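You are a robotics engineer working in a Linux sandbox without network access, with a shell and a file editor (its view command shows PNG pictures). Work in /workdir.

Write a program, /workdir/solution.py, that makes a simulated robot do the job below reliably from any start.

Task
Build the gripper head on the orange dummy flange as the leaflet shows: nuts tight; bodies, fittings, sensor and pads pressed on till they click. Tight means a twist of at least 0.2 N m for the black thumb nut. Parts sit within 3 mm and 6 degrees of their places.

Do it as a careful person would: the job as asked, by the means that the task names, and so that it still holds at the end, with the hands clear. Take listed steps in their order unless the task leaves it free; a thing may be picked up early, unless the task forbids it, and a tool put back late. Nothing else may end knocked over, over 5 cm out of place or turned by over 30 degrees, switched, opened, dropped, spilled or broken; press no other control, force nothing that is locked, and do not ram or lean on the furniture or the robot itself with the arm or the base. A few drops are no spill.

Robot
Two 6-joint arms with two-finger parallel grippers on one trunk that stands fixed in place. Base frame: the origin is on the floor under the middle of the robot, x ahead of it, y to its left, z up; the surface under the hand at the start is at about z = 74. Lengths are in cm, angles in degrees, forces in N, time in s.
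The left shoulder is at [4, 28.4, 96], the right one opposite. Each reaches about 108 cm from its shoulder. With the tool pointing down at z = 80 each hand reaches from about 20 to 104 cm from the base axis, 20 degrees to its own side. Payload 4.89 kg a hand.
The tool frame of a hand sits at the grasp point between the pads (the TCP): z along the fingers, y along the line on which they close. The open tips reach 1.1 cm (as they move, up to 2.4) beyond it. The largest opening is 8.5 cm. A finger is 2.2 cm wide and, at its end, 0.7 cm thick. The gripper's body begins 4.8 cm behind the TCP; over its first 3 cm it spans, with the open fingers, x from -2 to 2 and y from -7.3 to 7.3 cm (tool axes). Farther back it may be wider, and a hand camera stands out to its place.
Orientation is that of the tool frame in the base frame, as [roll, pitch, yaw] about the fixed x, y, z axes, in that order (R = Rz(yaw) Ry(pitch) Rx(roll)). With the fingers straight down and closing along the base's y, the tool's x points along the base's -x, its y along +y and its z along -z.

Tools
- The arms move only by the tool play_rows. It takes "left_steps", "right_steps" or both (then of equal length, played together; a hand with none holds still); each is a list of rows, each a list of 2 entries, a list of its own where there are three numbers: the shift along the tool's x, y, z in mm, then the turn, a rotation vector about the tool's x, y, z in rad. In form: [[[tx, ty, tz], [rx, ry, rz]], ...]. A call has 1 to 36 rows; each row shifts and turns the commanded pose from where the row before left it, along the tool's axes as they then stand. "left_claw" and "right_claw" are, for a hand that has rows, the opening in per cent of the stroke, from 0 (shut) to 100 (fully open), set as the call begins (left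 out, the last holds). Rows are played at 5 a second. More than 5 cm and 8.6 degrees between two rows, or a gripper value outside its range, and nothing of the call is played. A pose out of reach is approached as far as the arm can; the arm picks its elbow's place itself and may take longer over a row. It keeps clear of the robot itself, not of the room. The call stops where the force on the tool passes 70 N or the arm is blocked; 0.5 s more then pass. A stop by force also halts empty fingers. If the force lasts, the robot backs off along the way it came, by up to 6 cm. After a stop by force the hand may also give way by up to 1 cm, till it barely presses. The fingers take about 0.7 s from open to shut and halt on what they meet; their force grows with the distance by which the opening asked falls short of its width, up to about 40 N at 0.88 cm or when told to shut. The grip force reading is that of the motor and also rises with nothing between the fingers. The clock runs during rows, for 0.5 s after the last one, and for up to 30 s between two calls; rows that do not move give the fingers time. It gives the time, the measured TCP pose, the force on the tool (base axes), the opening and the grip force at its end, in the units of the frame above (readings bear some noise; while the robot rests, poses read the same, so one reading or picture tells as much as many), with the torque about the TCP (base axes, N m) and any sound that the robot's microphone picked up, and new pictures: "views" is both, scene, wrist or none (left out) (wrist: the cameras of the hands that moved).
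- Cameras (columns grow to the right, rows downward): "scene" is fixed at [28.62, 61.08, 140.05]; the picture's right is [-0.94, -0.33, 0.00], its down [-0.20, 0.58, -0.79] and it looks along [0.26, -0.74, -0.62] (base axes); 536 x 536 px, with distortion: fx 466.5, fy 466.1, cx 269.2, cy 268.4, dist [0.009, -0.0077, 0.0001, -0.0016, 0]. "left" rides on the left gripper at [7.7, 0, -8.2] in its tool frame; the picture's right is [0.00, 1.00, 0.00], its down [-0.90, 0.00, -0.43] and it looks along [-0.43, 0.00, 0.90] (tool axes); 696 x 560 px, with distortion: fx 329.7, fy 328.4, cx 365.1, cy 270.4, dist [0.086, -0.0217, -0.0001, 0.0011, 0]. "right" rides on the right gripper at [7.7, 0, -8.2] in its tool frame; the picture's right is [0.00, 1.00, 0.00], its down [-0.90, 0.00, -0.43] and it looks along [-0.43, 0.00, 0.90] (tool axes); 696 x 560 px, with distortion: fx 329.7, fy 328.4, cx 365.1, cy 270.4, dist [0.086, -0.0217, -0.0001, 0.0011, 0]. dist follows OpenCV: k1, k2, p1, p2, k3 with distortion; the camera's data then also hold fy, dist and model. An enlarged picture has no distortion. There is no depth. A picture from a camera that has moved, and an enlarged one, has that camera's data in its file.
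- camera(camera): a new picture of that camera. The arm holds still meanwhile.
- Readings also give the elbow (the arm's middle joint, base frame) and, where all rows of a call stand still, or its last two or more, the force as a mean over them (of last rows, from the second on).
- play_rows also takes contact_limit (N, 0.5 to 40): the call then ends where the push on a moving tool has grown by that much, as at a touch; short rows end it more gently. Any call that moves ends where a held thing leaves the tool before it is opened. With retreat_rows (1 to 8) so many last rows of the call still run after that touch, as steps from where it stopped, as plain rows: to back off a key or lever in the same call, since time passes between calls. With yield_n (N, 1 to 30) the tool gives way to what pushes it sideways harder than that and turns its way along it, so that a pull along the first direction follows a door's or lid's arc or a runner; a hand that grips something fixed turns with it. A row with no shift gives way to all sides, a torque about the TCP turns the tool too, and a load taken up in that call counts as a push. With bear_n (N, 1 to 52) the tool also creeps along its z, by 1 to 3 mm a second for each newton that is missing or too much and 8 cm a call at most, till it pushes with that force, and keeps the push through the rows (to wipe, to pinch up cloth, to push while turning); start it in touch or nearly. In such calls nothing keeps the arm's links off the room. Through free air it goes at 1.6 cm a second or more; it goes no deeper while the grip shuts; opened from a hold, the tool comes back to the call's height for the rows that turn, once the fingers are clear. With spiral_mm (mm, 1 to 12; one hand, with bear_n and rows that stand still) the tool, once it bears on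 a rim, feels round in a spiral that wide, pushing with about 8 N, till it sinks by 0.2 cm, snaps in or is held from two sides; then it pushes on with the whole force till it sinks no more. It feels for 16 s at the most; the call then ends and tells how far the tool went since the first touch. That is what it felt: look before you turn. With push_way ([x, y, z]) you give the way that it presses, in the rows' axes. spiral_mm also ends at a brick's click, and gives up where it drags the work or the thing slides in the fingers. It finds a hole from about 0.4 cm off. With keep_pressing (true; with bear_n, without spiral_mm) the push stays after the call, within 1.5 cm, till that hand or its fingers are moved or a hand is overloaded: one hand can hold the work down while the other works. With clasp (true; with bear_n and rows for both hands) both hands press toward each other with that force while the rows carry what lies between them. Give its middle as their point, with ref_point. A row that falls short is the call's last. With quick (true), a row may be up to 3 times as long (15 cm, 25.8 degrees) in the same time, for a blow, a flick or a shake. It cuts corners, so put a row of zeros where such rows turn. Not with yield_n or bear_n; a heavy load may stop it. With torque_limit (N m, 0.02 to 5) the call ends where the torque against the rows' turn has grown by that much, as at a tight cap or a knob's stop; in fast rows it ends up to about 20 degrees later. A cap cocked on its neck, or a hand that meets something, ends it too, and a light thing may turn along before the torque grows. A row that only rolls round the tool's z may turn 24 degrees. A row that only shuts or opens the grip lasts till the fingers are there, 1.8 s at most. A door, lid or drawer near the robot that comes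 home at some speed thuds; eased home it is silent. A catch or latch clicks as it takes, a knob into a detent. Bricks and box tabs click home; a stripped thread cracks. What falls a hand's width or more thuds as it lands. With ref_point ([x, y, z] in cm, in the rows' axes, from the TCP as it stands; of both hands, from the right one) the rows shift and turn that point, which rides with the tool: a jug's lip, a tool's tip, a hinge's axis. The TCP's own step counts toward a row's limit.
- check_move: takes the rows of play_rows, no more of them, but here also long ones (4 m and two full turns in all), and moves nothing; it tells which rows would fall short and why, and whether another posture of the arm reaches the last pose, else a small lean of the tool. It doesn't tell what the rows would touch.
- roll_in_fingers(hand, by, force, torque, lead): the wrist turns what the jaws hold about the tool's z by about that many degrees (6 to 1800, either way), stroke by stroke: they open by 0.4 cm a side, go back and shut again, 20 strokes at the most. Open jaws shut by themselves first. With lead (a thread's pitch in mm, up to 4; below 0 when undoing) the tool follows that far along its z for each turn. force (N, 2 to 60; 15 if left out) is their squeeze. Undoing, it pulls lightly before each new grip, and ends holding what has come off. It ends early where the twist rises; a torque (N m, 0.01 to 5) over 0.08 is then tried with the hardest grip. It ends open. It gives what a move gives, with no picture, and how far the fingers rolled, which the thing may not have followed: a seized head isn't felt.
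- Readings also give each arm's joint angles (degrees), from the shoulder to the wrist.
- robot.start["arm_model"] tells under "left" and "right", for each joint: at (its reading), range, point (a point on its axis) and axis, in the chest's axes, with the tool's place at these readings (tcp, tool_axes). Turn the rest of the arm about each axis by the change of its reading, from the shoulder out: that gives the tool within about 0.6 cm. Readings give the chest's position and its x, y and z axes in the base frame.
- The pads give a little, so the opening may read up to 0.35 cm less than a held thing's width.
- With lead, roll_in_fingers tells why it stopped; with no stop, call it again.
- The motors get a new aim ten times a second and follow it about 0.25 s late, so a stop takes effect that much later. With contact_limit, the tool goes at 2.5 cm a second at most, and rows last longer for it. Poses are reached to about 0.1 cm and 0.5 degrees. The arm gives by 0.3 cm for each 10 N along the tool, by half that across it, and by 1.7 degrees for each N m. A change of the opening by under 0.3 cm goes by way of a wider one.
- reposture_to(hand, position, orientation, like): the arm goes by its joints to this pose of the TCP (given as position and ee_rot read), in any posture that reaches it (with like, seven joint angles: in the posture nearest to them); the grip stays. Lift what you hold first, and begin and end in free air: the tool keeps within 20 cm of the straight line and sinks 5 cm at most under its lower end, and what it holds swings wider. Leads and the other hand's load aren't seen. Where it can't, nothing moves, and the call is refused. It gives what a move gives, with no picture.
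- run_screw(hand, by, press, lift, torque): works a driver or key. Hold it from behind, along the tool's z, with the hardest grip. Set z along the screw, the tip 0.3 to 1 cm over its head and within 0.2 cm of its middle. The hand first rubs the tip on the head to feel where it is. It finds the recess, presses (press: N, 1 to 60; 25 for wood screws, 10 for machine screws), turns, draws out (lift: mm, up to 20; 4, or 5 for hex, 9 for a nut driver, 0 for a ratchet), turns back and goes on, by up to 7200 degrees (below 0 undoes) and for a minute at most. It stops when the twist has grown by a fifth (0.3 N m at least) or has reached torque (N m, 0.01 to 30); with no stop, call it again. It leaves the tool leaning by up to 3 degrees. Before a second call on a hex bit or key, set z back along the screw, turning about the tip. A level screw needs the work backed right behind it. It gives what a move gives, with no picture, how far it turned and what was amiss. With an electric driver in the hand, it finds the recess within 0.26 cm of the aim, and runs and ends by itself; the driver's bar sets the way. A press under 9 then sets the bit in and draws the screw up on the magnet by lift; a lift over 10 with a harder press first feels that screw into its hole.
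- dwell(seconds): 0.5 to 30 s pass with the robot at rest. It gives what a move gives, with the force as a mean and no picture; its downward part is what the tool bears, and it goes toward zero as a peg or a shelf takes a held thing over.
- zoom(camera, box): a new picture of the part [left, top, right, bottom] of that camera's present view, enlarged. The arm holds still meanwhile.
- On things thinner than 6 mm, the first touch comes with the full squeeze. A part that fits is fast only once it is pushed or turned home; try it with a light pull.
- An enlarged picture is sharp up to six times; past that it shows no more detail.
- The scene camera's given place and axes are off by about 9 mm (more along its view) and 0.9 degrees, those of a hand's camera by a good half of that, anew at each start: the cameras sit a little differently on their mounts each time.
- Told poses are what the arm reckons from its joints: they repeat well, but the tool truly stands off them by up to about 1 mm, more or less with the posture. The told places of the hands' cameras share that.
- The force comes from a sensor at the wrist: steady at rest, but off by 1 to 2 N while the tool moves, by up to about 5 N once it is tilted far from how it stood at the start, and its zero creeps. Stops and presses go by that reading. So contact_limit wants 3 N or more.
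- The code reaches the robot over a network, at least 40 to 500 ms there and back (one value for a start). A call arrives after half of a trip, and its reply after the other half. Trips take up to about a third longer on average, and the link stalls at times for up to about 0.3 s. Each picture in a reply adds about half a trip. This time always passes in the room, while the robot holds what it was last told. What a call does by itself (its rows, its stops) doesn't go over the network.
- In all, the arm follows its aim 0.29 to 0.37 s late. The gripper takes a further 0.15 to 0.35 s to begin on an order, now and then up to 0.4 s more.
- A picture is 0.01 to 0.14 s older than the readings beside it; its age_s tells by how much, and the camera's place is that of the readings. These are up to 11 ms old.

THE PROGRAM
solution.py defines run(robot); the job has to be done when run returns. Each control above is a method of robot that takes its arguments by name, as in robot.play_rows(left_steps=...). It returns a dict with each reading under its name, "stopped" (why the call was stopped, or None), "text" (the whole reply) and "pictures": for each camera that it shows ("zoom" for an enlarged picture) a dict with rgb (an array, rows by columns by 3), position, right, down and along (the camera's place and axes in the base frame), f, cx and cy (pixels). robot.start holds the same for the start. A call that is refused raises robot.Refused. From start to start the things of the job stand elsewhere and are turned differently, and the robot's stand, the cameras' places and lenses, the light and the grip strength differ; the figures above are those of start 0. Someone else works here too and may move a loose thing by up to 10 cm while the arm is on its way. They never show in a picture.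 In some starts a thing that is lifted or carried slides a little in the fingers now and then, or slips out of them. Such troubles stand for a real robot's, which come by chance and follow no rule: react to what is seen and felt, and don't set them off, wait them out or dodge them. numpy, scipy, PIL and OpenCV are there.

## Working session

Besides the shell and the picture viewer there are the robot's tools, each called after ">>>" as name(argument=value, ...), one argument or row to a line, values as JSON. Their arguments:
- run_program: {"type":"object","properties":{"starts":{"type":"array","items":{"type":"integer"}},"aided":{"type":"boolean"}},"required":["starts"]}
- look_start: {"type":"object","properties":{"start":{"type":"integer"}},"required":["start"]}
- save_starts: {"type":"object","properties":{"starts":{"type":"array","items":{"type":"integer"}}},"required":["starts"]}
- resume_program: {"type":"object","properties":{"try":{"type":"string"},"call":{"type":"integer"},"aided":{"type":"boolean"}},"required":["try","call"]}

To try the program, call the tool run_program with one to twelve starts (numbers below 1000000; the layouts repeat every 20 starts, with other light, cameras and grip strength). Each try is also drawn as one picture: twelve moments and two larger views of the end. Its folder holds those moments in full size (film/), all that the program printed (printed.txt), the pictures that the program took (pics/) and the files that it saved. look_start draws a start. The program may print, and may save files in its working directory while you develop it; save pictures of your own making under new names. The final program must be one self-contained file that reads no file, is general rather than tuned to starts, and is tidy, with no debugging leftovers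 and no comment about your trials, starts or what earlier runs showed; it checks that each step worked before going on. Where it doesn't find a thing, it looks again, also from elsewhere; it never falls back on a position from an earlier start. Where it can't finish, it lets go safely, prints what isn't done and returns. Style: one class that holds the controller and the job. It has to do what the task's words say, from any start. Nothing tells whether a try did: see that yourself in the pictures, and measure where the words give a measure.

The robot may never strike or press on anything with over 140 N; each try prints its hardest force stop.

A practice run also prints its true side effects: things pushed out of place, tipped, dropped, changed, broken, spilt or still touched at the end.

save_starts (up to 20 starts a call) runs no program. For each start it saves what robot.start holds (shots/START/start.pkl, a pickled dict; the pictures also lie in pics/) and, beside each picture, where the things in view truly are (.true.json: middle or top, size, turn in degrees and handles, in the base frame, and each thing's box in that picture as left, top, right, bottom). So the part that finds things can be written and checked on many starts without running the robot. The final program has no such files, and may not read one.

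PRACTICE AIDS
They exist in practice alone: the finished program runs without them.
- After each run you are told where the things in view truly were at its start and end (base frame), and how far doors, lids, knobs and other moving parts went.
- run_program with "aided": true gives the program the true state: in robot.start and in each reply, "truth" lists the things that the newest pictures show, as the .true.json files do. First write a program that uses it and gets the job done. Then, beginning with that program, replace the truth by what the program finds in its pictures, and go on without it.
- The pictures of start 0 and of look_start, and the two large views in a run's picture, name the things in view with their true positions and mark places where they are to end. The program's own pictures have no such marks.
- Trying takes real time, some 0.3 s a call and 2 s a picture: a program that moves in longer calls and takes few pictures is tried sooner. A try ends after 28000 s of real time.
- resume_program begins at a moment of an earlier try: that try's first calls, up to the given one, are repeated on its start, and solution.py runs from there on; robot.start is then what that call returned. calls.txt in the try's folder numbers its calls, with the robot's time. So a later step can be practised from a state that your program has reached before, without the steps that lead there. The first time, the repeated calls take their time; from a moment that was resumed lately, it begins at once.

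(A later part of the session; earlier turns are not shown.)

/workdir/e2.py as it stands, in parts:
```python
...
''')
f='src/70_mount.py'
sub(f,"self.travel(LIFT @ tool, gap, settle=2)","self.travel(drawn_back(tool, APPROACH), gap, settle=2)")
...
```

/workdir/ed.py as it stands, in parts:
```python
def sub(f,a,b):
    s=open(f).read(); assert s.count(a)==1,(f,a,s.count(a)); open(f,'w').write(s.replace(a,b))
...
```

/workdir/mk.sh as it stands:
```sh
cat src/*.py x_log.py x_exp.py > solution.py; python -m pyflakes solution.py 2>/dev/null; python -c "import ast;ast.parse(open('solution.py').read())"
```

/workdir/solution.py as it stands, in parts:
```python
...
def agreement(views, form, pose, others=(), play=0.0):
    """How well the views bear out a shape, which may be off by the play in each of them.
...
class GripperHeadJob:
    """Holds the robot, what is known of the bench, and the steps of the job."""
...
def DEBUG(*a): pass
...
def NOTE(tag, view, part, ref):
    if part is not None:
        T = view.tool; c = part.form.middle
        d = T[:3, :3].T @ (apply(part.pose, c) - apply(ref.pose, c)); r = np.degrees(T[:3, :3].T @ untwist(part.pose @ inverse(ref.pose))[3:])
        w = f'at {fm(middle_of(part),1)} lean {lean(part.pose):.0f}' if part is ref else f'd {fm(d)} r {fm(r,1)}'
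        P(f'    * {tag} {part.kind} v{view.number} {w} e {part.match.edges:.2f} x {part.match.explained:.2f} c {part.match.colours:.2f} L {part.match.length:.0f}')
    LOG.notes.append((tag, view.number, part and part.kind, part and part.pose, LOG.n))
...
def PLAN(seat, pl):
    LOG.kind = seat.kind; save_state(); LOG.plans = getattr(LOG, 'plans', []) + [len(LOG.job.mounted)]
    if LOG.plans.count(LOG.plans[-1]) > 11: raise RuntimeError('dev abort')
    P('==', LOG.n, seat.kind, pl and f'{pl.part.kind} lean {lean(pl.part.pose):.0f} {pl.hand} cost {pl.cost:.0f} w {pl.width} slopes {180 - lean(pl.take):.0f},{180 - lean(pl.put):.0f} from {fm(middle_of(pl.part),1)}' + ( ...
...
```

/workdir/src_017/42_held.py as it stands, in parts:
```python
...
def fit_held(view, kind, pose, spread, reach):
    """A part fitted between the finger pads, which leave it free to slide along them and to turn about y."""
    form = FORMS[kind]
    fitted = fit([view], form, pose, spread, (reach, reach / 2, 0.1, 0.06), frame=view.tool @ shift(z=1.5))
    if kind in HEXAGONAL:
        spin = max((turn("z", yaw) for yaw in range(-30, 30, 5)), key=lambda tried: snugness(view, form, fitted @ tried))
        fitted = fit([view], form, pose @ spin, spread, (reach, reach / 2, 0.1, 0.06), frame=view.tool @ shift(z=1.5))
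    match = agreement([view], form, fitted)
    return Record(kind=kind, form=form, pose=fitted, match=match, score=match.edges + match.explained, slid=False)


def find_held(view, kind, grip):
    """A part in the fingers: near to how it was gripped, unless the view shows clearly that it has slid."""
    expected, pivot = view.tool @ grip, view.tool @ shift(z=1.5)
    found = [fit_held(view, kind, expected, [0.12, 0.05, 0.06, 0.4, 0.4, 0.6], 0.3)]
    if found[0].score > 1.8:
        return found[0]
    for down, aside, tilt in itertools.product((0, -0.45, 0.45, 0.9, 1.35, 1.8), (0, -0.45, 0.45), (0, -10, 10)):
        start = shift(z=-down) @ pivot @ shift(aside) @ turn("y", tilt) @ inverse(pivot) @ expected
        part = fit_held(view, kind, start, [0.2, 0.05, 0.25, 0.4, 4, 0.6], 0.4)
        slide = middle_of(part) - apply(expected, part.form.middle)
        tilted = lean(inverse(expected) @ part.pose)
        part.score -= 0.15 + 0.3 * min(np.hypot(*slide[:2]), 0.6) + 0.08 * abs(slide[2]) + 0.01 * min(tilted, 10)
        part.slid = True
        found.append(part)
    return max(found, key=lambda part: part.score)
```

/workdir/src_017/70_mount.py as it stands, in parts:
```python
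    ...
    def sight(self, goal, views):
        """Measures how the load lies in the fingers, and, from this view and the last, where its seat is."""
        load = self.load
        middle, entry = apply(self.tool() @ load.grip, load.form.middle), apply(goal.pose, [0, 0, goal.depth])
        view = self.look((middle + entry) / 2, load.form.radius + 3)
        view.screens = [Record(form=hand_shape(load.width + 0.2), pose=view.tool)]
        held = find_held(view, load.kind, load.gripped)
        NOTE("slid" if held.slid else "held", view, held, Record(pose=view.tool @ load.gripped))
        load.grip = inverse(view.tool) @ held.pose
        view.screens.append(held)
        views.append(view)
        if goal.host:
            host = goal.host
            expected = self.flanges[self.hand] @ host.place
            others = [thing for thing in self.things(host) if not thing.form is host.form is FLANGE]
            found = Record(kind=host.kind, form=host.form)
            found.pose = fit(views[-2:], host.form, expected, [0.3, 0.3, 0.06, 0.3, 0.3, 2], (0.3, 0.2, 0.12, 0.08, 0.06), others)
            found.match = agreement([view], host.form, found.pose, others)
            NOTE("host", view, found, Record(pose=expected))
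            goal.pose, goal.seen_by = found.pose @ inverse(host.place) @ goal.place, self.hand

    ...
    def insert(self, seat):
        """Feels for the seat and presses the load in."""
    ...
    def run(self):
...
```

```bash
cd /workdir; for d in runs/018_start*; do echo $d $(grep -c slipped $d/log.txt) slips $(grep -c '\* slid' $d/log.txt) slid $(grep -c thud $d/log.txt) thud $(grep -c pop $d/log.txt) pop $(grep -c DETOUR $d/log.txt) detours $(grep -c forgot $d/log.txt) forgot; done; grep -B9 -A12 '^!! there is no way' runs/018_start54/log.txt runs/018_start58/log.txt -h | cut -c1-170; grep -B7 -A8 '^!! the fingers did' runs/018_start49/log.txt | cut -c1-170
```

```text
runs/018_start43 0 slips 7 slid 0 thud 0 pop 0 detours 0 forgot
runs/018_start49 2 slips 0 slid 0 thud 0 pop 0 detours 0 forgot
runs/018_start54 1 slips 2 slid 0 thud 0 pop 0 detours 0 forgot
runs/018_start55 0 slips 9 slid 0 thud 0 pop 0 detours 0 forgot
runs/018_start57 1 slips 1 slid 1 thud 0 pop 0 detours 0 forgot
runs/018_start58 0 slips 2 slid 0 thud 0 pop 0 detours 0 forgot
runs/018_start59 0 slips 0 slid 0 thud 0 pop 1 detours 0 forgot
runs/018_start60 2 slips 3 slid 0 thud 0 pop 0 detours 0 forgot
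runs/018_start61 0 slips 0 slid 0 thud 0 pop 0 detours 0 forgot
runs/018_start63 0 slips 0 slid 0 thud 0 pop 1 detours 0 forgot
runs/018_start64 2 slips 3 slid 1 thud 0 pop 0 detours 0 forgot
runs/018_start69 0 slips 0 slid 0 thud 0 pop 0 detours 0 forgot
361 937s r  cont=20 step=6 off[0.05 -0.13 5.09] F[1.4 -0.5 -0.4] g3.13  
    * done pad v89 d [0.01 0.02 -0.07] r [0.1 0.2 -0.3] e 0.64 x 0.94 c 1.00 L 16
== 362 pad pad lean 0 right cost 51 w 2.3 slopes 30,30 from [53.0 -19.8 75.3]
363 942s r  step=11 claw=48.24 [57.8 -19.7 83.6] F[0.9 -1.1 1.2] g4.13  
    * take pad v90 d [0.02 -0.03 -0.05] r [-0.4 5.0 0.2] e 0.51 x 0.96 c 1.00 L 15
365 944s r  step=1 [57.7 -19.7 83.6] F[0.6 0.1 1.6] g4.13  
366 947s r  cont=5 step=15 [53.9 -19.9 77.1] F[1.4 -1.0 0.3] g4.13  
367 949s r  step=1 claw=0.0 [53.9 -19.9 77.1] F[1.3 -0.2 0.0] g2.27  
368 953s r  cont=20 step=8 [54.0 -19.9 84.6] F[1.3 -1.1 -0.6] g2.27  
!! there is no way to carry the part
369 957s r  cont=20 step=5 [54.0 -19.9 88.6] F[1.6 -0.3 -0.6] g2.27  
370 962s r  step=17 [54.5 11.3 81.0] F[2.2 -0.6 0.4] g2.27  
371 967s r  cont=4 step=25 [54.5 11.3 77.0] F[1.9 -0.7 1.7] g2.27 STOP row 23: the force 
372 969s r  step=1 claw=36.12 [54.5 11.3 77.0] F[2.0 -0.6 0.4] g3.13  
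373 972s r  cont=20 step=6 [56.2 9.6 81.4] F[1.9 -0.3 -0.3] g3.13  
374 975s r  step=13 claw=100.0 [59.2 2.9 94.7] F[2.5 -0.6 -0.2] g8.53  
376 978s r  step=8 claw=100.0 [48.7 10.7 94.3] F[1.7 -1.0 -0.3] g8.53  
378 981s r  step=7 claw=100.0 [59.3 14.2 95.3] F[0.6 -0.2 -0.3] g8.53  
    * found pad v93 at [53.8 12.0 75.3] lean 0 e 0.88 x 0.98 c 1.00 L 37
== 379 pad pad lean 0 right cost 12 w 2.3 slopes 0,0 from [53.8 12.0 75.3]
380 987s r  step=12 claw=48.24 [53.9 11.9 84.5] F[1.8 0.3 0.5] g4.13  
    * take pad v94 d [-0.01 0.03 -0.02] r [0.1 0.2 0.1] e 0.69 x 0.98 c 1.00 L 16
--
    * done plate v25 d [0.05 0.02 -0.03] r [-0.1 0.4 -0.0] e 0.89 x 0.88 c 0.86 L 32
== 57 beam beam lean 0 right cost 8 w 3.62 slopes 0,0 from [61.9 -18.4 75.4]
58 128s r  step=8 claw=63.76 [61.9 -18.4 84.5] F[0.1 0.0 -0.6] g5.48  
    * take beam v26 d [-0.00 -0.01 0.03] r [-0.0 0.0 -0.1] e 0.97 x 1.00 c 1.00 L 76
60 129s r  step=1 [62.0 -18.3 84.6] F[0.2 0.1 -0.2] g5.48  
61 133s r  cont=5 step=15 [62.0 -18.3 77.1] F[0.7 0.0 0.6] g5.48  
62 135s r  step=1 claw=0.0 [61.9 -18.3 77.1] F[-1.6 -0.8 0.0] g3.60  
63 139s r  cont=20 step=8 [61.9 -18.3 84.6] F[0.3 -0.2 -3.8] g3.60  
64 142s r  step=9 [76.7 -16.9 89.0] F[-11.5 -1.7 -1.8] g3.92  
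!! there is no way to carry the part
65 145s r  cont=20 step=5 [76.8 -16.9 93.0] F[-5.8 0.5 -4.1] g3.88  
66 148s r  step=12 [56.0 -8.9 81.2] F[1.2 -0.2 -1.9] g3.60  
67 153s r  cont=4 step=26 [56.0 -8.9 77.5] F[0.8 0.5 -2.5] g3.60 STOP row 22: the force 
68 154s r  step=1 claw=51.76 [56.0 -8.9 77.5] F[0.1 -0.6 -0.3] g4.36  
69 157s r  cont=20 step=6 [56.0 -8.9 82.5] F[0.6 0.1 -0.2] g4.36  
70 160s r  step=8 claw=100.0 [58.9 -15.8 94.6] F[0.5 0.3 -0.4] g8.48  
72 162s r  step=8 claw=100.0 [48.4 -8.1 94.5] F[1.1 -0.5 -0.7] g8.48  
74 165s r  step=8 claw=100.0 [59.0 -0.5 93.9] F[-0.4 -0.6 -0.2] g8.48  
    * found beam v29 at [62.1 -2.9 75.3] lean 0 e 0.94 x 1.00 c 1.00 L 291
== 75 beam beam lean 0 right cost 6 w 3.62 slopes 0,0 from [62.1 -2.9 75.3]
76 172s r  step=8 claw=63.76 [62.2 -2.9 84.6] F[0.3 -0.2 -0.3] g5.40  
    * take beam v30 d [-0.02 -0.00 -0.01] r [0.0 0.0 0.0] e 0.98 x 1.00 c 1.00 L 76
== 56 beam beam lean 0 left cost 5 w 3.62 slopes 0,0 from [56.7 -9.9 75.4]
57 130s l  step=9 claw=63.76 [56.7 -9.9 84.7] F[0.0 -0.1 -0.1] g5.40  
    * take beam v26 d [-0.03 -0.03 0.15] r [0.0 0.1 -0.1] e 0.96 x 0.99 c 1.00 L 75
59 131s l  step=1 [56.7 -9.9 84.5] F[-0.2 -0.3 0.1] g5.40  
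60 135s l  cont=5 step=16 [56.7 -9.8 77.0] F[-0.3 0.0 0.3] g5.40  
61 136s l  step=1 claw=0.0 [56.7 -9.8 77.0] F[-0.2 0.2 0.3] g0.00  
62 138s l  step=1 claw=63.76 [56.7 -9.8 77.0] F[-0.3 0.4 0.1] g5.48  
!! the fingers did not close on the part
63 142s l  cont=20 step=9 [56.7 -9.9 85.2] F[-0.2 0.1 -0.6] g5.48  
64 145s l  step=8 claw=100.0 [59.6 -18.7 93.8] F[-0.8 0.1 0.4] g8.48  
66 147s l  step=8 claw=100.0 [48.8 -11.1 94.4] F[0.1 0.3 -0.8] g8.48  
68 150s l  step=8 claw=100.0 [59.6 -3.3 94.8] F[-0.5 0.2 -1.0] g8.48  
    * found beam v29 at [56.6 -0.5 75.4] lean 0 e 0.88 x 1.00 c 1.00 L 301
== 69 beam beam lean 0 left cost 5 w 3.62 slopes 0,0 from [56.6 -0.5 75.4]
70 168s l  step=8 claw=63.76 [56.6 -0.5 84.7] F[0.2 -0.1 0.0] g5.48  
    * take beam v30 d [0.01 0.03 0.13] r [0.0 0.0 -0.1] e 0.96 x 0.99 c 1.00 L 75
```

```bash
cd /workdir && rm -rf src_018 && cp -r src src_018 && cat > /tmp/e.py <<'EOF'
import sys; sys.path.insert(0,'/workdir')
from ed import *
sub('src/42_held.py',', slid=False)',')')
sub('src/42_held.py','part.slid = True','part.slid = True  #dev')
sub('src/70_mount.py','"slid" if held.slid else','"slid" if hasattr(held, "slid") else')
sub('src/70_mount.py','found.match = agreement([view], host.form, found.pose, others)','found.match = agreement([view], host.form, found.pose, others)  #dev')
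EOF
python /tmp/e.py; cat > mkfinal.py <<'EOF'
import glob,re,sys
s=''.join(open(f).read() for f in sorted(glob.glob('/workdir/src/*.py')))
out=[l for l in s.split('\n') if not (re.match(r'\s*(NOTE|DEBUG|PLAN|P)\(',l) or l.endswith('#dev') or re.match(r'\s*self\.goal = ',l))]
s='\n'.join(out).rstrip('\n')+'\n\n\ndef run(robot):\n    GripperHeadJob(robot).run()\n'
open(sys.argv[1] if len(sys.argv)>1 else '/workdir/solution.py','w').write(s)
EOF
python mkfinal.py /tmp/final.py; python -m pyflakes /tmp/final.py 2>&1 | head; awk 'length>120' /tmp/final.py | wc -l; sed -n 1,60p src/10_geometry.py
```

```text
python3.13: No module named pyflakes
33
"""Builds the gripper head on the dummy flange, in the order of the leaflet.

Every thing is known by its shape.  The hand cameras are calibrated on the flange, the parts are found by
matching their edges in the pictures, and each part is measured again in the fingers before it is put on.
Lengths are in cm, angles in degrees and poses are 4 x 4 matrices in the base frame.
"""
import functools
import itertools
import re
from collections import Counter
from types import SimpleNamespace as Record

import cv2
import numpy as np
from scipy.spatial.transform import Rotation

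# ---------------------------------------------------------------------------------------------- poses

UP = np.array([0.0, 0.0, 1.0])


def shift(x=0.0, y=0.0, z=0.0):
    pose = np.eye(4)
    pose[:3, 3] = x, y, z
    return pose


def twist(vector):
    """The pose for a shift (cm) and a rotation vector (rad), given as six numbers."""
    pose = shift(*vector[:3])
    pose[:3, :3] = cv2.Rodrigues(np.array(vector[3:], float))[0]
    return pose


def untwist(pose):
    return np.r_[pose[:3, 3], Rotation.from_matrix(pose[:3, :3]).as_rotvec()]


def turn(axis, degrees):
    vector = np.zeros(6)
    vector[3 + "xyz".index(axis)] = np.radians(degrees)
    return twist(vector)


def inverse(pose):
    back = np.eye(4)
    back[:3, :3] = pose[:3, :3].T
    back[:3, 3] = -pose[:3, :3].T @ pose[:3, 3]
    return back


def apply(pose, points):
    return np.asarray(points, float) @ pose[:3, :3].T + pose[:3, 3]


def moved_to(pose, position):
    moved = pose.copy()
    moved[:3, 3] = position
    return moved
```

```bash
cd /workdir && sed -i "s/^DROPS = .*/DROPS = dict.fromkeys('nut body fitting sensor jaw pad'.split(), 1); UPTO = 17; CHANCE = 0.4/" x_exp.py && sh mk.sh && grep -n '^DROPS' solution.py
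```

```text
2104:DROPS = dict.fromkeys('nut body fitting sensor jaw pad'.split(), 1); UPTO = 17; CHANCE = 0.4
```

>>> run_program(
  starts=[120,122,125,127,131,134,136,137],
  aided=true,
)

```text
start 120: the program ran to its end; ended at 680 s after 256 calls; force stops 0; side effects: none; picture: runs/019_start120/film.png
truly, at the start (base frame, cm): brown adapter plate middle [62.3, 13.3, 74.6], turned -90.0 degrees; gripper beam middle [43.6, -7.2, 75.3], turned 70.0 degrees; steel jaw middle [49.9, -42.2, 76.5], turned -103.0 degrees; steel jaw middle [42.7, -31.4, 76.5], turned -115.0 degrees; steel jaw middle [54.8, -18.3, 76.5], turned -74.0 degrees; steel jaw middle [47.7, -30.4, 76.5], turned 169.0 degrees; black thumb nut middle [39.7, 19.2, 74.9], turned 64.0 degrees; black gripper body middle [49.6, 17.4, 75.7], turned -6.0 degrees; blue air fitting middle [84.5, -43.5, 75.9], turned -142.0 degrees; orange finger pad middle [69.3, -9.0, 75.3], turned 48.0 degrees; orange finger pad middle [52.1, -24.6, 75.3], turned 15.0 degrees; black thumb nut middle [55.1, 3.6, 74.9], turned 54.0 degrees; black gripper body middle [77.7, 14.6, 75.5], turned -171.0 degrees; blue air fitting middle [77.5, -40.2, 75.9], turned 85.0 degrees; orange finger pad middle [46.8, -49.3, 75.3], turned 66.0 degrees; orange finger pad middle [70.7, -40.4, 75.3], turned 41.0 degrees
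truly, at the end (base frame, cm): brown adapter plate middle [62.0, -12.1, 79.2], turned -90.0 degrees; gripper beam middle [62.0, -11.9, 80.7], turned 90.0 degrees; steel jaw middle [49.9, -42.2, 76.5], turned -103.0 degrees; steel jaw middle [42.7, -31.4, 76.5], turned -115.0 degrees; steel jaw middle [54.8, -18.3, 76.5], turned -74.0 degrees; steel jaw middle [47.7, -30.4, 76.5], turned 169.0 degrees; black thumb nut middle [62.0, -14.8, 81.7], turned 0.0 degrees; black gripper body middle [49.6, 17.4, 75.7], turned -6.0 degrees; blue air fitting middle [84.5, -43.5, 75.9], turned -142.0 degrees; orange finger pad middle [69.3, -9.0, 75.3], turned 48.0 degrees; orange finger pad middle [52.1, -24.6, 75.3], turned 15.0 degrees; black thumb nut middle [45.2, -5.9, 75.5], turned -90.0 degrees; black gripper body middle [77.7, 14.6, 75.5], turned -171.0 degrees; blue air fitting middle [77.5, -40.2, 75.9], turned 85.0 degrees; orange finger pad middle [46.8, -49.3, 75.3], turned 66.0 degrees; orange finger pad middle [70.7, -40.4, 75.3], turned 41.0 degrees
208 nut the part is not where it was
217 nut the part is not where it was
226 nut the part is not where it was
235 nut the part is not where it was
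244 nut the part is not where it was
253 nut the part is not where it was
ABORT
mounted 3 clicks 0 calls 256 cpu 157

start 122: the program ran to its end; ended at 1524 s after 647 calls; force stops 0; side effects: none; picture: runs/019_start122/film.png
truly, at the start (base frame, cm): brown adapter plate middle [68.2, 10.2, 74.4], turned 169.0 degrees; gripper beam middle [27.1, -5.8, 75.3], turned -94.0 degrees; steel jaw middle [35.1, -21.5, 76.5], turned 171.0 degrees; steel jaw middle [55.2, -43.7, 76.5], turned 17.0 degrees; steel jaw middle [42.3, -50.7, 76.5], turned -87.0 degrees; steel jaw middle [54.7, -32.7, 76.5], turned 44.0 degrees; black thumb nut middle [40.5, -13.2, 74.9], turned 46.0 degrees; black gripper body middle [58.2, 12.1, 75.7], turned -132.0 degrees; blue air fitting middle [26.3, -30.7, 76.1], turned -147.0 degrees; orange finger pad middle [53.8, -50.4, 75.3], turned 47.0 degrees; orange finger pad middle [32.9, -25.8, 75.3], turned -83.0 degrees; black thumb nut middle [54.8, -7.2, 74.9], turned -127.0 degrees; blue air fitting middle [33.2, -11.6, 76.1], turned -171.0 degrees; orange finger pad middle [29.6, -36.4, 75.3], turned 161.0 degrees; orange finger pad middle [38.0, -27.4, 75.3], turned -13.0 degrees; yellow sensor middle [55.8, -26.8, 77.3], turned -177.0 degrees
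truly, at the end (base frame, cm): brown adapter plate middle [46.9, -12.1, 79.2], turned -90.0 degrees; gripper beam middle [47.1, -12.0, 80.7], turned -90.0 degrees; steel jaw middle [48.7, -24.2, 84.9], turned -89.0 degrees; steel jaw middle [45.5, -24.1, 84.9], turned 90.0 degrees; steel jaw middle [48.7, 0.2, 84.9], turned 90.0 degrees; steel jaw middle [45.5, 0.3, 84.9], turned -90.0 degrees; black thumb nut middle [47.0, -9.2, 81.7], turned 33.0 degrees; black gripper body middle [47.1, -24.2, 82.5], turned -90.0 degrees; blue air fitting middle [47.0, -4.6, 81.9], turned -164.0 degrees; orange finger pad middle [45.5, -24.1, 86.5], turned 90.0 degrees; orange finger pad middle [48.7, 0.2, 86.5], turned 90.0 degrees; black thumb nut middle [47.0, -14.8, 81.7], turned -152.0 degrees; black gripper body middle [47.0, 0.2, 82.5], turned -90.0 degrees; blue air fitting middle [47.1, -19.4, 81.9], turned -137.0 degrees; orange finger pad middle [48.7, -24.2, 86.5], turned -89.0 degrees; orange finger pad middle [45.5, 0.3, 86.5], turned 90.0 degrees
222 body the fingers met something
432 pad there is no way to the part
439 pad there is no way to the part
446 pad there is no way to the part
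459 pad there is no way to carry the part
mounted 17 clicks 9 calls 647 cpu 229

start 125: the program ran to its end; ended at 2094 s after 773 calls; force stops 0; side effects: none; picture: runs/019_start125/film.png
truly, at the start (base frame, cm): brown adapter plate middle [57.6, 10.2, 74.6], turned 121.0 degrees; gripper beam middle [57.7, -13.9, 75.3], turned -83.0 degrees; steel jaw middle [50.5, -27.5, 76.5], turned -29.0 degrees; steel jaw middle [69.1, -43.9, 76.5], turned -37.0 degrees; steel jaw middle [63.7, -53.1, 76.5], turned 156.0 degrees; steel jaw middle [58.2, -42.9, 76.5], turned 140.0 degrees; black thumb nut middle [72.4, 15.6, 74.9], turned 13.0 degrees; black gripper body middle [78.2, 7.3, 75.7], turned -60.0 degrees; blue air fitting middle [59.6, -38.4, 76.1], turned 52.0 degrees; orange finger pad middle [78.6, -18.9, 75.3], turned 107.0 degrees; orange finger pad middle [58.5, -50.0, 75.3], turned -73.0 degrees; black thumb nut middle [71.5, 9.3, 74.9], turned 55.0 degrees; black gripper body middle [49.7, -4.5, 75.7], turned 169.0 degrees; blue air fitting middle [65.1, -6.6, 76.1], turned 22.0 degrees; orange finger pad middle [59.8, -33.6, 75.3], turned 54.0 degrees; orange finger pad middle [66.4, -18.0, 75.3], turned 15.0 degrees
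truly, at the end (base frame, cm): brown adapter plate middle [72.0, -11.9, 79.2], turned 90.0 degrees; gripper beam middle [72.1, -11.9, 80.7], turned -90.0 degrees; steel jaw middle [73.6, -24.2, 84.9], turned 90.0 degrees; steel jaw middle [70.4, -24.1, 84.9], turned 89.0 degrees; steel jaw middle [70.6, 0.2, 84.9], turned -90.0 degrees; steel jaw middle [73.7, 0.3, 84.9], turned -90.0 degrees; black thumb nut middle [72.0, -14.8, 81.7], turned 4.0 degrees; black gripper body middle [72.0, -24.1, 82.5], turned -90.0 degrees; blue air fitting middle [72.1, -4.5, 81.9], turned 73.0 degrees; orange finger pad middle [70.6, 0.2, 86.5], turned 89.0 degrees; orange finger pad middle [73.7, 0.3, 86.5], turned 90.0 degrees; black thumb nut middle [72.0, -9.2, 81.7], turned -38.0 degrees; black gripper body middle [72.1, 0.3, 82.5], turned -90.0 degrees; blue air fitting middle [72.0, -19.3, 81.9], turned 56.0 degrees; orange finger pad middle [73.6, -24.2, 86.5], turned 90.0 degrees; orange finger pad middle [70.4, -24.1, 86.5], turned 89.0 degrees
mounted 17 clicks 9 calls 773 cpu 336

start 127: the program ran to its end; ended at 1186 s after 511 calls; force stops 0; side effects: none; picture: runs/019_start127/film.png
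truly, at the start (base frame, cm): brown adapter plate middle [49.5, 15.6, 74.6], turned 54.0 degrees; gripper beam middle [58.7, -17.0, 75.3], turned 98.0 degrees; steel jaw middle [80.6, -42.8, 76.5], turned -135.0 degrees; steel jaw middle [58.9, -39.6, 76.5], turned 33.0 degrees; steel jaw middle [79.8, -11.1, 76.5], turned -49.0 degrees; steel jaw middle [54.5, -43.1, 76.5], turned -55.0 degrees; black thumb nut middle [65.9, -6.0, 74.9], turned 156.0 degrees; black gripper body middle [55.9, 5.7, 75.7], turned 36.0 degrees; blue air fitting middle [68.8, -34.4, 76.1], turned -31.0 degrees; orange finger pad middle [51.0, -12.3, 75.3], turned -163.0 degrees; orange finger pad middle [54.6, -35.1, 75.3], turned 47.0 degrees; black thumb nut middle [70.6, 1.2, 74.9], turned -48.0 degrees; black gripper body middle [71.7, 7.6, 75.7], turned -116.0 degrees; blue air fitting middle [59.8, -53.4, 76.1], turned -101.0 degrees; orange finger pad middle [54.4, -54.1, 75.3], turned 48.0 degrees; orange finger pad middle [72.1, -56.0, 75.3], turned -4.0 degrees
truly, at the end (base frame, cm): brown adapter plate middle [72.0, -16.9, 79.2], turned -90.0 degrees; gripper beam middle [72.0, -17.0, 80.7], turned 90.0 degrees; steel jaw middle [70.5, -4.8, 84.9], turned -90.0 degrees; steel jaw middle [73.5, -29.2, 84.9], turned 90.0 degrees; steel jaw middle [73.6, -4.8, 84.9], turned 90.0 degrees; steel jaw middle [70.3, -29.2, 84.9], turned -90.0 degrees; black thumb nut middle [72.0, -19.8, 81.7], turned 137.0 degrees; black gripper body middle [72.1, -4.8, 82.5], turned 90.0 degrees; blue air fitting middle [71.9, -24.4, 81.9], turned -46.0 degrees; orange finger pad middle [70.3, -29.2, 86.5], turned 90.0 degrees; orange finger pad middle [73.5, -29.2, 86.5], turned 90.0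 degrees; black thumb nut middle [72.0, -14.2, 81.7], turned -93.0 degrees; black gripper body middle [71.9, -29.2, 82.5], turned -90.0 degrees; blue air fitting middle [72.0, -9.6, 81.9], turned 166.0 degrees; orange finger pad middle [73.6, -4.8, 86.5], turned 90.0 degrees; orange finger pad middle [70.5, -4.8, 86.5], turned 90.0 degrees
mounted 17 clicks 9 calls 511 cpu 153

start 131: the program ran to its end; ended at 1591 s after 633 calls; force stops 0; side effects: none; picture: runs/019_start131/film.png
truly, at the start (base frame, cm): brown adapter plate middle [72.3, 22.5, 74.6], turned -151.0 degrees; gripper beam middle [72.0, -11.4, 75.3], turned -90.0 degrees; steel jaw middle [92.0, -14.9, 76.5], turned -146.0 degrees; steel jaw middle [67.1, -28.7, 76.5], turned 172.0 degrees; steel jaw middle [69.1, -46.5, 76.5], turned -87.0 degrees; steel jaw middle [95.5, -25.0, 76.5], turned 79.0 degrees; black thumb nut middle [66.2, -12.8, 74.9], turned -1.0 degrees; black gripper body middle [78.2, 6.4, 75.7], turned 10.0 degrees; blue air fitting middle [79.2, -22.1, 76.1], turned -9.0 degrees; orange finger pad middle [73.2, -33.5, 75.3], turned -144.0 degrees; orange finger pad middle [85.4, -46.0, 75.3], turned -90.0 degrees; black thumb nut middle [94.4, 17.6, 74.9], turned -5.0 degrees; black gripper body middle [86.9, 10.3, 75.7], turned -142.0 degrees; blue air fitting middle [94.5, -51.1, 76.1], turned 6.0 degrees; orange finger pad middle [76.5, -26.3, 75.3], turned -106.0 degrees; orange finger pad middle [94.8, -34.4, 75.3], turned 145.0 degrees
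truly, at the end (base frame, cm): brown adapter plate middle [87.0, -12.0, 79.2], turned -90.0 degrees; gripper beam middle [87.0, -11.9, 80.7], turned -90.0 degrees; steel jaw middle [88.5, -24.2, 84.9], turned 90.0 degrees; steel jaw middle [88.6, 0.2, 84.9], turned 90.0 degrees; steel jaw middle [85.5, 0.2, 84.9], turned 90.0 degrees; steel jaw middle [85.4, -24.1, 84.9], turned -91.0 degrees; black thumb nut middle [87.0, -14.8, 81.7], turned -20.0 degrees; black gripper body middle [86.9, -24.1, 82.5], turned -90.0 degrees; blue air fitting middle [87.0, -19.3, 81.9], turned 58.0 degrees; orange finger pad middle [85.5, 0.2, 86.5], turned -90.0 degrees; orange finger pad middle [88.6, 0.2, 86.5], turned 90.0 degrees; black thumb nut middle [87.0, -9.2, 81.7], turned -53.0 degrees; black gripper body middle [87.0, 0.3, 82.5], turned -90.0 degrees; blue air fitting middle [87.0, -4.5, 81.9], turned 123.0 degrees; orange finger pad middle [88.5, -24.2, 86.5], turned -89.0 degrees; orange finger pad middle [85.4, -24.1, 86.5], turned 89.0 degrees
89 plate the fingers did not close on the part
mounted 17 clicks 9 calls 633 cpu 176

start 134: the program ran to its end; ended at 1983 s after 919 calls; force stops 0; side effects: none; picture: runs/019_start134/film.png
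truly, at the start (base frame, cm): brown adapter plate middle [31.7, 18.1, 74.6], turned -177.0 degrees; gripper beam middle [32.9, -3.9, 75.3], turned -96.0 degrees; steel jaw middle [29.0, -33.0, 76.5], turned 156.0 degrees; steel jaw middle [32.5, -25.4, 76.5], turned -80.0 degrees; steel jaw middle [42.3, -22.9, 76.5], turned -110.0 degrees; steel jaw middle [31.4, -39.2, 76.5], turned -144.0 degrees; black thumb nut middle [26.1, 3.0, 74.9], turned -173.0 degrees; black gripper body middle [45.1, 23.6, 75.7], turned 62.0 degrees; blue air fitting middle [26.7, -28.5, 76.1], turned -92.0 degrees; orange finger pad middle [33.7, -30.8, 75.3], turned 146.0 degrees; orange finger pad middle [53.1, -20.0, 75.3], turned 92.0 degrees; black thumb nut middle [25.0, 12.3, 74.9], turned 110.0 degrees; black gripper body middle [43.7, 8.8, 75.7], turned -142.0 degrees; blue air fitting middle [27.1, -38.5, 76.1], turned 32.0 degrees; orange finger pad middle [54.0, -30.7, 75.3], turned -69.0 degrees; orange finger pad middle [43.4, -46.3, 75.3], turned 90.0 degrees
truly, at the end (base frame, cm): brown adapter plate middle [47.0, -12.0, 79.2], turned 90.0 degrees; gripper beam middle [47.0, -12.0, 80.7], turned -90.0 degrees; steel jaw middle [45.5, -24.2, 84.9], turned -89.0 degrees; steel jaw middle [48.6, 0.2, 84.9], turned 90.0 degrees; steel jaw middle [45.4, 0.3, 84.9], turned 90.0 degrees; steel jaw middle [48.7, -24.2, 84.9], turned -89.0 degrees; black thumb nut middle [47.0, -14.8, 81.7], turned 136.0 degrees; black gripper body middle [47.0, 0.2, 82.5], turned 90.0 degrees; blue air fitting middle [47.0, -4.6, 81.9], turned -68.0 degrees; orange finger pad middle [45.5, -24.2, 86.5], turned 91.0 degrees; orange finger pad middle [48.6, 0.2, 86.5], turned 91.0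 degrees; black thumb nut middle [47.0, -9.2, 81.7], turned 48.0 degrees; black gripper body middle [47.1, -24.2, 82.5], turned 90.0 degrees; blue air fitting middle [47.1, -19.4, 81.9], turned 46.0 degrees; orange finger pad middle [48.7, -24.2, 86.5], turned -89.0 degrees; orange finger pad middle [45.4, 0.3, 86.5], turned 91.0 degrees
238 fitting there is no way to the part
300 fitting the part is not where it was
536 pad there is no way to carry the part
570 pad there is no way to carry the part
748 pad the part does not go in
853 pad the part does not go in
mounted 17 clicks 9 calls 919 cpu 334

start 136: the program ran to its end; ended at 1665 s after 666 calls; force stops 1, the hardest at 101 N; side effects: none; picture: runs/019_start136/film.png
truly, at the start (base frame, cm): brown adapter plate middle [77.5, 0.9, 74.6], turned 92.0 degrees; gripper beam middle [69.9, -15.9, 75.3], turned -95.0 degrees; steel jaw middle [77.9, -28.9, 76.5], turned 161.0 degrees; steel jaw middle [63.4, -28.7, 76.5], turned -159.0 degrees; steel jaw middle [94.5, -33.2, 76.5], turned 150.0 degrees; steel jaw middle [92.1, -52.2, 76.5], turned 32.0 degrees; black thumb nut middle [84.8, 19.6, 74.9], turned 44.0 degrees; black gripper body middle [64.3, 8.2, 75.7], turned 82.0 degrees; blue air fitting middle [87.4, -37.4, 76.1], turned -89.0 degrees; orange finger pad middle [75.4, -38.3, 75.3], turned -126.0 degrees; orange finger pad middle [68.0, -44.5, 75.3], turned 37.0 degrees; black thumb nut middle [89.9, 21.5, 74.9], turned 7.0 degrees; black gripper body middle [71.9, 12.4, 75.7], turned -177.0 degrees; blue air fitting middle [94.3, -21.8, 76.1], turned -43.0 degrees; orange finger pad middle [74.8, -49.7, 75.3], turned -165.0 degrees; orange finger pad middle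 [66.8, -40.0, 75.3], turned -100.0 degrees
truly, at the end (base frame, cm): brown adapter plate middle [87.0, -12.0, 79.2], turned 92.0 degrees; gripper beam middle [87.0, -12.0, 80.7], turned -88.0 degrees; steel jaw middle [89.0, -24.2, 84.9], turned -88.0 degrees; steel jaw middle [97.9, -19.1, 75.2], turned 29.0 degrees; steel jaw middle [85.7, -24.2, 84.9], turned -88.0 degrees; steel jaw middle [88.2, 0.3, 84.9], turned 92.0 degrees; black thumb nut middle [87.0, -14.8, 81.7], turned 5.0 degrees; black gripper body middle [86.6, 0.2, 82.5], turned 92.0 degrees; blue air fitting middle [87.2, -19.4, 81.9], turned 32.0 degrees; orange finger pad middle [75.4, -38.3, 75.3], turned -126.0 degrees; orange finger pad middle [68.0, -44.5, 75.3], turned 37.0 degrees; black thumb nut middle [87.0, -9.2, 81.7], turned -72.0 degrees; black gripper body middle [87.3, -24.2, 82.5], turned 92.0 degrees; blue air fitting middle [86.8, -4.6, 81.9], turned -73.0 degrees; orange finger pad middle [74.8, -49.7, 75.3], turned -165.0 degrees; orange finger pad middle [66.8, -40.0, 75.3], turned -100.0 degrees
320 fitting there is no way to the part
336 fitting there is no way to the part
352 fitting there is no way to the part
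361 fitting the part is not where it was
370 fitting the part is not where it was
587 jaw the part is not where it was
664 jaw no such part is found
ABORT
mounted 12 clicks 5 calls 666 cpu 285

start 137: the program ran to its end; ended at 643 s after 313 calls; force stops 0; side effects: none; picture: runs/019_start137/film.png
truly, at the start (base frame, cm): brown adapter plate middle [57.7, 2.6, 74.6], turned -38.0 degrees; gripper beam middle [50.3, -20.9, 75.3], turned -94.0 degrees; steel jaw middle [74.1, -31.8, 76.5], turned -137.0 degrees; steel jaw middle [43.5, -55.2, 76.5], turned 110.0 degrees; steel jaw middle [50.5, -43.5, 76.5], turned 141.0 degrees; steel jaw middle [74.1, -51.3, 76.5], turned -107.0 degrees; black thumb nut middle [74.0, -6.0, 74.9], turned 82.0 degrees; black gripper body middle [70.1, 9.4, 75.7], turned -37.0 degrees; blue air fitting middle [55.9, -51.8, 76.1], turned -79.0 degrees; orange finger pad middle [43.6, -31.0, 75.3], turned -114.0 degrees; orange finger pad middle [44.8, -17.8, 75.3], turned -118.0 degrees; black thumb nut middle [46.6, 3.6, 74.9], turned 144.0 degrees; black gripper body middle [56.1, 14.0, 75.7], turned 136.0 degrees; blue air fitting middle [52.8, -56.1, 76.1], turned -75.0 degrees; orange finger pad middle [59.2, -16.1, 75.3], turned 99.0 degrees; orange finger pad middle [57.6, -39.3, 75.3], turned 103.0 degrees
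truly, at the end (base frame, cm): brown adapter plate middle [67.1, -22.0, 79.2], turned -90.0 degrees; gripper beam middle [67.0, -22.0, 80.7], turned -90.0 degrees; steel jaw middle [74.1, -31.8, 76.5], turned -137.0 degrees; steel jaw middle [43.5, -55.2, 76.5], turned 110.0 degrees; steel jaw middle [50.5, -43.5, 76.5], turned 141.0 degrees; steel jaw middle [74.1, -51.3, 76.5], turned -107.0 degrees; black thumb nut middle [72.7, -13.9, 75.5], turned 92.0 degrees; black gripper body middle [70.1, 9.4, 75.7], turned -37.0 degrees; blue air fitting middle [55.9, -51.8, 76.1], turned -79.0 degrees; orange finger pad middle [43.6, -31.0, 75.3], turned -114.0 degrees; orange finger pad middle [44.8, -17.8, 75.3], turned -118.0 degrees; black thumb nut middle [67.0, -24.8, 81.7], turned 94.0 degrees; black gripper body middle [56.1, 14.0, 75.7], turned 136.0 degrees; blue air fitting middle [52.8, -56.1, 76.1], turned -75.0 degrees; orange finger pad middle [59.2, -16.1, 75.3], turned 99.0 degrees; orange finger pad middle [57.6, -39.3, 75.3], turned 103.0 degrees
145 nut the part is not where it was
178 nut the part is not where it was
211 nut the part is not where it was
244 nut the part is not where it was
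277 nut the part is not where it was
310 nut the part is not where it was
ABORT
mounted 3 clicks 0 calls 313 cpu 105
```

```bash
cd /workdir; python t_drops.py 019; grep -n 'STOP' runs/019_start136/log.txt | grep -v 'cont=\|torq=' ; grep -B8 -A6 'STOP.*force on\|STOP.*passed' runs/019_start136/log.txt | cut -c1-200 | head -40
```

```text
019_start120 
   78 nut fell [-15.1  10.4   0.7] tilt 180 yaw 61 -> 
   96 nut fell [-15.1  10.4   0.7] tilt 180 yaw 61 -> 
   110 nut fell [-22.1  31.4   0.7] tilt 0 yaw 60 -> 
   125 nut fell [-17.3  24.    0.7] tilt 0 yaw 49 -> 187:nut180Dc161 206:nut90c70 207!is not where it was 215:nut90c109 216!is not where it was 224:nut91c150 225!is not where it was 233:nut90c190 234!is not where it was 242:nut90c229 243!is not where it was 251:nut90c269 252!is not where it was
019_start122 
   190 body fell [-10.2 -13.2   1.5] tilt 180 yaw -65 -> 217:bod180Dc193 222!the fingers met something 230:bod180Dc128 249:bod90c54 
   318 jaw fell [  4.5 -11.3   1.2] tilt 67 yaw 85 -> 
   377 jaw fell [ -9.7 -23.6   0.6] tilt 96 yaw -161 -> 384:jaw96c120 398:jaw68Dc144 417:jaw96c90 432!there is no way to the part 438!there is no way to the part 445!there is no way to the part 459!there is no way to carry the part 502:pad90Dc113 526:pad90c86 541:pad90Dc126 560:pad90Dc107 584:pad90c81
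019_start125 
   82 nut fell [ 0.1 -2.8 12.7] tilt 0 yaw 19 -> 
   227 body fell [-12.1   7.1   1.5] tilt 180 yaw 139 -> 266:bod180Dc101 285:bod90c48 
   344 sensor fell ? -> 357:sen93Dc141 377:sen92c75 
   403 jaw fell [-10.1 -13.6   0.6] tilt 96 yaw -68 -> 
   440 jaw fell [ -2.1 -17.8   2.3] tilt 0 yaw -74 -> 
   478 jaw fell [ 9.3 16.8  0.6] tilt 96 yaw 121 -> 493:jaw96Dc113 512:jaw96c85 535:jaw96Dc121 
   547 jaw fell [ 8.9 17.8  0.6] tilt 96 yaw 113 -> 555:jaw96Dc138 575:jaw96c91 
   615 pad fell [ 6.7 -7.   1.1] tilt 0 yaw 107 -> 
   679 pad fell [ 5.2 -2.8  1.1] tilt 180 yaw -105 -> 686:pad180Dc913 705:pad180Dc140 724:pad90c77
019_start127 
   136 nut fell [-1.1 13.8  7.7] tilt 14 yaw -56 -> 
   265 fitting fell [-10.3 -32.9   0.8] tilt 89 yaw -43 -> 272:fit89Dc127 
   331 jaw fell [  5.1 -11.5   1.1] tilt 97 yaw -104 -> 386:NONE 399:jaw97c125
019_start131 42:jaw0Dc39 63:jaw0Dc44 89!the fingers did not close on the part 
   290 body fell [ 0.  22.4  1.5] tilt 0 yaw -142 -> 
   322 fitting fell [-7.2 -9.3  1.9] tilt 0 yaw 3 -> 
   371 sensor fell ? -> 
   431 jaw fell [-9.  -1.6  2.3] tilt 0 yaw 139 -> 
   496 pad fell [ -6.3 -13.8   0.7] tilt 90 yaw -98 -> 540:pad90c88 
   551 pad fell [ -8.6 -10.6   1.1] tilt 180 yaw 43 -> 558:pad180Dc141 577:pad90c76
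019_start134 
   136 nut fell [0.1 2.8 8.1] tilt 0 yaw 68 -> 
   229 fitting fell [-9.8 -8.5  0.8] tilt 90 yaw -73 -> 238!there is no way to the part 278:fit89Dc97 298:fit89c60 299!is not where it was 307:fit90c100 
   346 jaw fell [-14.9 -12.4   1.1] tilt 97 yaw 117 -> 
   409 jaw fell [-5.  -6.6  1.1] tilt 99 yaw 10 -> 430:jaw97c77 444:jaw98Dc177 
   455 jaw fell [-14.9  11.7   1.1] tilt 97 yaw -163 -> 463:jaw97c92 
   489 pad fell [  0.7 -17.8   1.1] tilt 90 yaw 98 -> 536!there is no way to carry the part 564:pad90Dc174 570!there is no way to carry the part 581:pad90Dc128 748!does not go in 759:pad90c107 853!does not go in 865:pad90c93
019_start136 
   218 body fell [-23.3  20.3   1.5] tilt 0 yaw 78 -> 
   266 fitting fell [ -0.  -13.8  11.7] tilt 0 yaw -33 -> 
   304 fitting fell [ 5.1 -9.1  1.9] tilt 0 yaw -31 -> 320!there is no way to the part 336!there is no way to the part 352!there is no way to the part 360!is not where it was 369!is not where it was 
   440 sensor fell ? -> 447:sen92Dc193 
   455 sensor fell ? -> 462:sen92c75 
   501 jaw fell [10.9 -7.   1. ] tilt 94 yaw 29 -> 584:jaw87Dc112 586!is not where it was 664:NONE 663!no such part is found
019_start137 
   82 nut fell [5.7 8.1 1.3] tilt 90 yaw 92 -> 143:nut90c70 144!is not where it was 176:nut90c118 177!is not where it was 209:nut90c158 210!is not where it was 242:nut90c197 243!is not where it was 275:nut90c239 276!is not where it was 308:nut90c280 309!is not where it was
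380:352 863s r  step=27 claw=39.76 [85.0 -22.3 85.6] F[-2.0 -0.2 5.3] g4.44 STOP row 24: the force on the tool passed its limit at 101 N (the readings  heard: pop
485:454 1108s r  step=13 [69.0 -11.8 79.9] F[0.3 0.9 -0.8] g0.00 STOP row 10: the held thing left the tool 
342 828s l  step=23 claw=100.0 [82.2 -21.1 93.3] F[-2.0 3.8 0.9] g8.53  
344 834s l  step=21 [35.8 31.9 107.9] F[-0.1 -0.3 0.3] g8.53  
345 838s r  step=17 claw=100.0 [84.8 -20.6 91.4] F[-2.0 1.6 -0.9] g8.53  
346 842s r  step=15 [35.8 -31.9 104.5] F[-0.4 0.4 -0.7] g8.53  
347 847s l  step=23 claw=100.0 [84.9 -17.5 94.3] F[-1.2 2.1 0.6] g8.53  
349 849s l  step=7 claw=100.0 [91.3 -10.1 92.9] F[-1.4 0.4 -0.1] g8.53  
== 350 fitting fitting lean 0 right cost 35 w 1.58 slopes 0,0 from [92.1 -21.1 76.1]
351 858s l  step=21 [36.0 32.0 108.2] F[-0.4 -0.3 0.0] g8.53  
352 863s r  step=27 claw=39.76 [85.0 -22.3 85.6] F[-2.0 -0.2 5.3] g4.44 STOP row 24: the force on the tool passed its limit at 101 N (the readings  heard: pop
!! there is no way to the part
353 866s r  cont=20 step=5 [84.9 -22.1 89.5] F[0.2 0.0 -0.7] g4.40  
354 871s r  step=23 claw=100.0 [88.0 -29.4 94.2] F[1.1 0.1 -0.1] g8.48  
356 874s r  step=8 claw=100.0 [77.5 -21.7 94.6] F[-1.9 1.5 -0.6] g8.48  
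358 876s r  step=7 claw=100.0 [88.2 -18.2 95.4] F[-0.7 0.3 -0.4] g8.48  
== 359 fitting fitting lean 0 right cost 49 w 1.58 slopes 0,0 from [92.1 -21.1 76.1]
```

```bash
cd /workdir && for s in 120 137; do grep 'take nut\|found nut\|^==.*nut\|forgot' runs/019_start$s/log.txt | tail -9 | cut -c1-150; done;  sed -n '/^== 31[0-9]/,/^38[0-9] /p' runs/019_start136/log.txt | grep -v 'claw=100' | cut -c1-200
```

```text
    * found nut v67 at [45.1 -5.9 75.4] lean 90 e 0.69 x 0.86 c 1.00 L 35
== 233 nut nut lean 90 right cost 190 w 2.56 slopes 30,60 from [45.1 -5.9 75.4]
    * take nut v68 d [0.04 -0.02 -0.06] r [1.8 2.5 1.2] e 0.62 x 0.28 c 1.00 L 9
    * found nut v71 at [45.1 -5.9 75.4] lean 90 e 0.68 x 0.84 c 1.00 L 35
== 242 nut nut lean 90 right cost 229 w 2.56 slopes 30,60 from [45.1 -5.9 75.4]
    * take nut v72 d [0.02 0.03 -0.04] r [-0.8 2.5 -0.1] e 0.58 x 0.30 c 1.00 L 9
    * found nut v75 at [45.1 -5.9 75.4] lean 90 e 0.70 x 0.85 c 1.00 L 35
== 251 nut nut lean 90 right cost 269 w 2.56 slopes 30,60 from [45.1 -5.9 75.4]
    * take nut v76 d [0.03 0.04 -0.04] r [-0.2 3.2 -0.9] e 0.48 x 0.30 c 1.00 L 9
    * found nut v85 at [72.7 -13.9 75.4] lean 90 e 0.64 x 0.85 c 0.99 L 29
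== 242 nut nut lean 90 right cost 197 w 2.56 slopes 30,60 from [72.7 -13.9 75.4]
    * take nut v86 d [0.04 0.03 -0.07] r [-0.6 1.7 -1.0] e 0.64 x 0.32 c 1.00 L 9
    * found nut v101 at [72.7 -13.9 75.4] lean 90 e 0.62 x 0.84 c 1.00 L 28
== 275 nut nut lean 90 right cost 239 w 2.56 slopes 30,60 from [72.7 -13.9 75.4]
    * take nut v102 d [0.05 0.01 -0.05] r [-0.0 1.9 -1.7] e 0.62 x 0.30 c 1.00 L 9
    * found nut v117 at [72.7 -13.9 75.4] lean 90 e 0.64 x 0.83 c 0.99 L 28
== 308 nut nut lean 90 right cost 280 w 2.56 slopes 30,60 from [72.7 -13.9 75.4]
    * take nut v118 d [0.06 0.01 -0.04] r [-0.5 2.0 -0.7] e 0.61 x 0.35 c 1.00 L 9
== 318 fitting fitting lean 0 right cost 13 w 1.58 slopes 0,0 from [92.1 -21.1 76.1]
319 744s l  step=20 [36.1 32.0 108.1] F[-0.5 0.4 -0.4] g8.53  
320 749s r  step=21 claw=39.76 [92.0 -21.0 82.9] F[-0.9 0.5 -0.3] g3.40  
!! there is no way to the part
321 752s r  cont=20 step=5 [91.9 -21.1 86.9] F[-0.2 0.2 -0.7] g3.40  
325 764s r  step=17 [35.8 -31.9 104.5] F[-0.6 0.7 -0.5] g8.53  
328 775s l  step=21 [36.0 31.9 108.2] F[-0.4 -0.2 0.2] g8.53  
330 783s r  step=15 [35.7 -31.9 104.5] F[-0.8 0.3 0.1] g8.53  
== 334 fitting fitting lean 0 right cost 35 w 1.58 slopes 0,0 from [92.1 -21.1 76.1]
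335 799s l  step=21 [36.0 32.0 108.2] F[-0.2 -0.2 -0.1] g8.53  
336 805s r  step=25 claw=39.76 [92.5 -20.9 83.8] F[-0.5 0.1 -0.4] g3.35  
!! there is no way to the part
337 808s r  cont=20 step=5 [92.4 -20.9 87.8] F[-0.1 0.2 -0.5] g3.35  
341 823s r  step=17 [35.7 -31.9 104.4] F[0.2 -0.3 -0.5] g8.53  
344 834s l  step=21 [35.8 31.9 107.9] F[-0.1 -0.3 0.3] g8.53  
346 842s r  step=15 [35.8 -31.9 104.5] F[-0.4 0.4 -0.7] g8.53  
== 350 fitting fitting lean 0 right cost 35 w 1.58 slopes 0,0 from [92.1 -21.1 76.1]
351 858s l  step=21 [36.0 32.0 108.2] F[-0.4 -0.3 0.0] g8.53  
352 863s r  step=27 claw=39.76 [85.0 -22.3 85.6] F[-2.0 -0.2 5.3] g4.44 STOP row 24: the force on the tool passed its limit at 101 N (the readings  heard: pop
!! there is no way to the part
353 866s r  cont=20 step=5 [84.9 -22.1 89.5] F[0.2 0.0 -0.7] g4.40  
== 359 fitting fitting lean 0 right cost 49 w 1.58 slopes 0,0 from [92.1 -21.1 76.1]
360 882s r  step=6 claw=39.76 [92.1 -20.9 86.0] F[0.4 0.6 -0.4] g3.35  
    * take fitting v84 d [-0.08 -0.34 0.09] r [2.3 0.2 8.7] e 0.62 x 0.84 c 0.47 L 19
!! the part is not where it was
362 885s r  cont=20 step=5 [92.1 -21.0 90.0] F[-0.2 0.2 -1.0] g3.35  
    * found fitting v87 at [92.1 -21.4 76.1] lean 0 e 0.71 x 0.94 c 0.53 L 40
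== 368 fitting fitting lean 0 right cost 41 w 1.58 slopes 0,0 from [92.1 -21.4 76.1]
369 902s r  step=7 claw=39.76 [92.8 -21.1 86.6] F[0.4 0.4 -0.5] g3.44  
    * take fitting v88 d [-0.03 0.06 -0.03] r [0.1 0.8 1.1] e 0.58 x 0.71 c 0.46 L 9
!! the part is not where it was
371 905s r  cont=20 step=5 [92.8 -21.1 90.6] F[-0.3 0.2 -0.6] g3.44  
    * found fitting v91 at [92.2 -21.4 76.1] lean 0 e 0.68 x 0.94 c 0.57 L 27
== 377 fitting fitting lean 0 right cost 70 w 1.58 slopes 0,0 from [92.2 -21.4 76.1]
378 919s r  step=7 claw=24.47 [93.0 -21.7 86.3] F[-0.2 0.3 -0.7] g2.08  
    * take fitting v92 d [0.04 0.03 -0.03] r [0.2 -0.5 0.5] e 0.86 x 0.98 c 0.67 L 19
380 920s r  step=1 [93.0 -21.6 86.3] F[-0.1 0.8 -0.4] g2.08  
```

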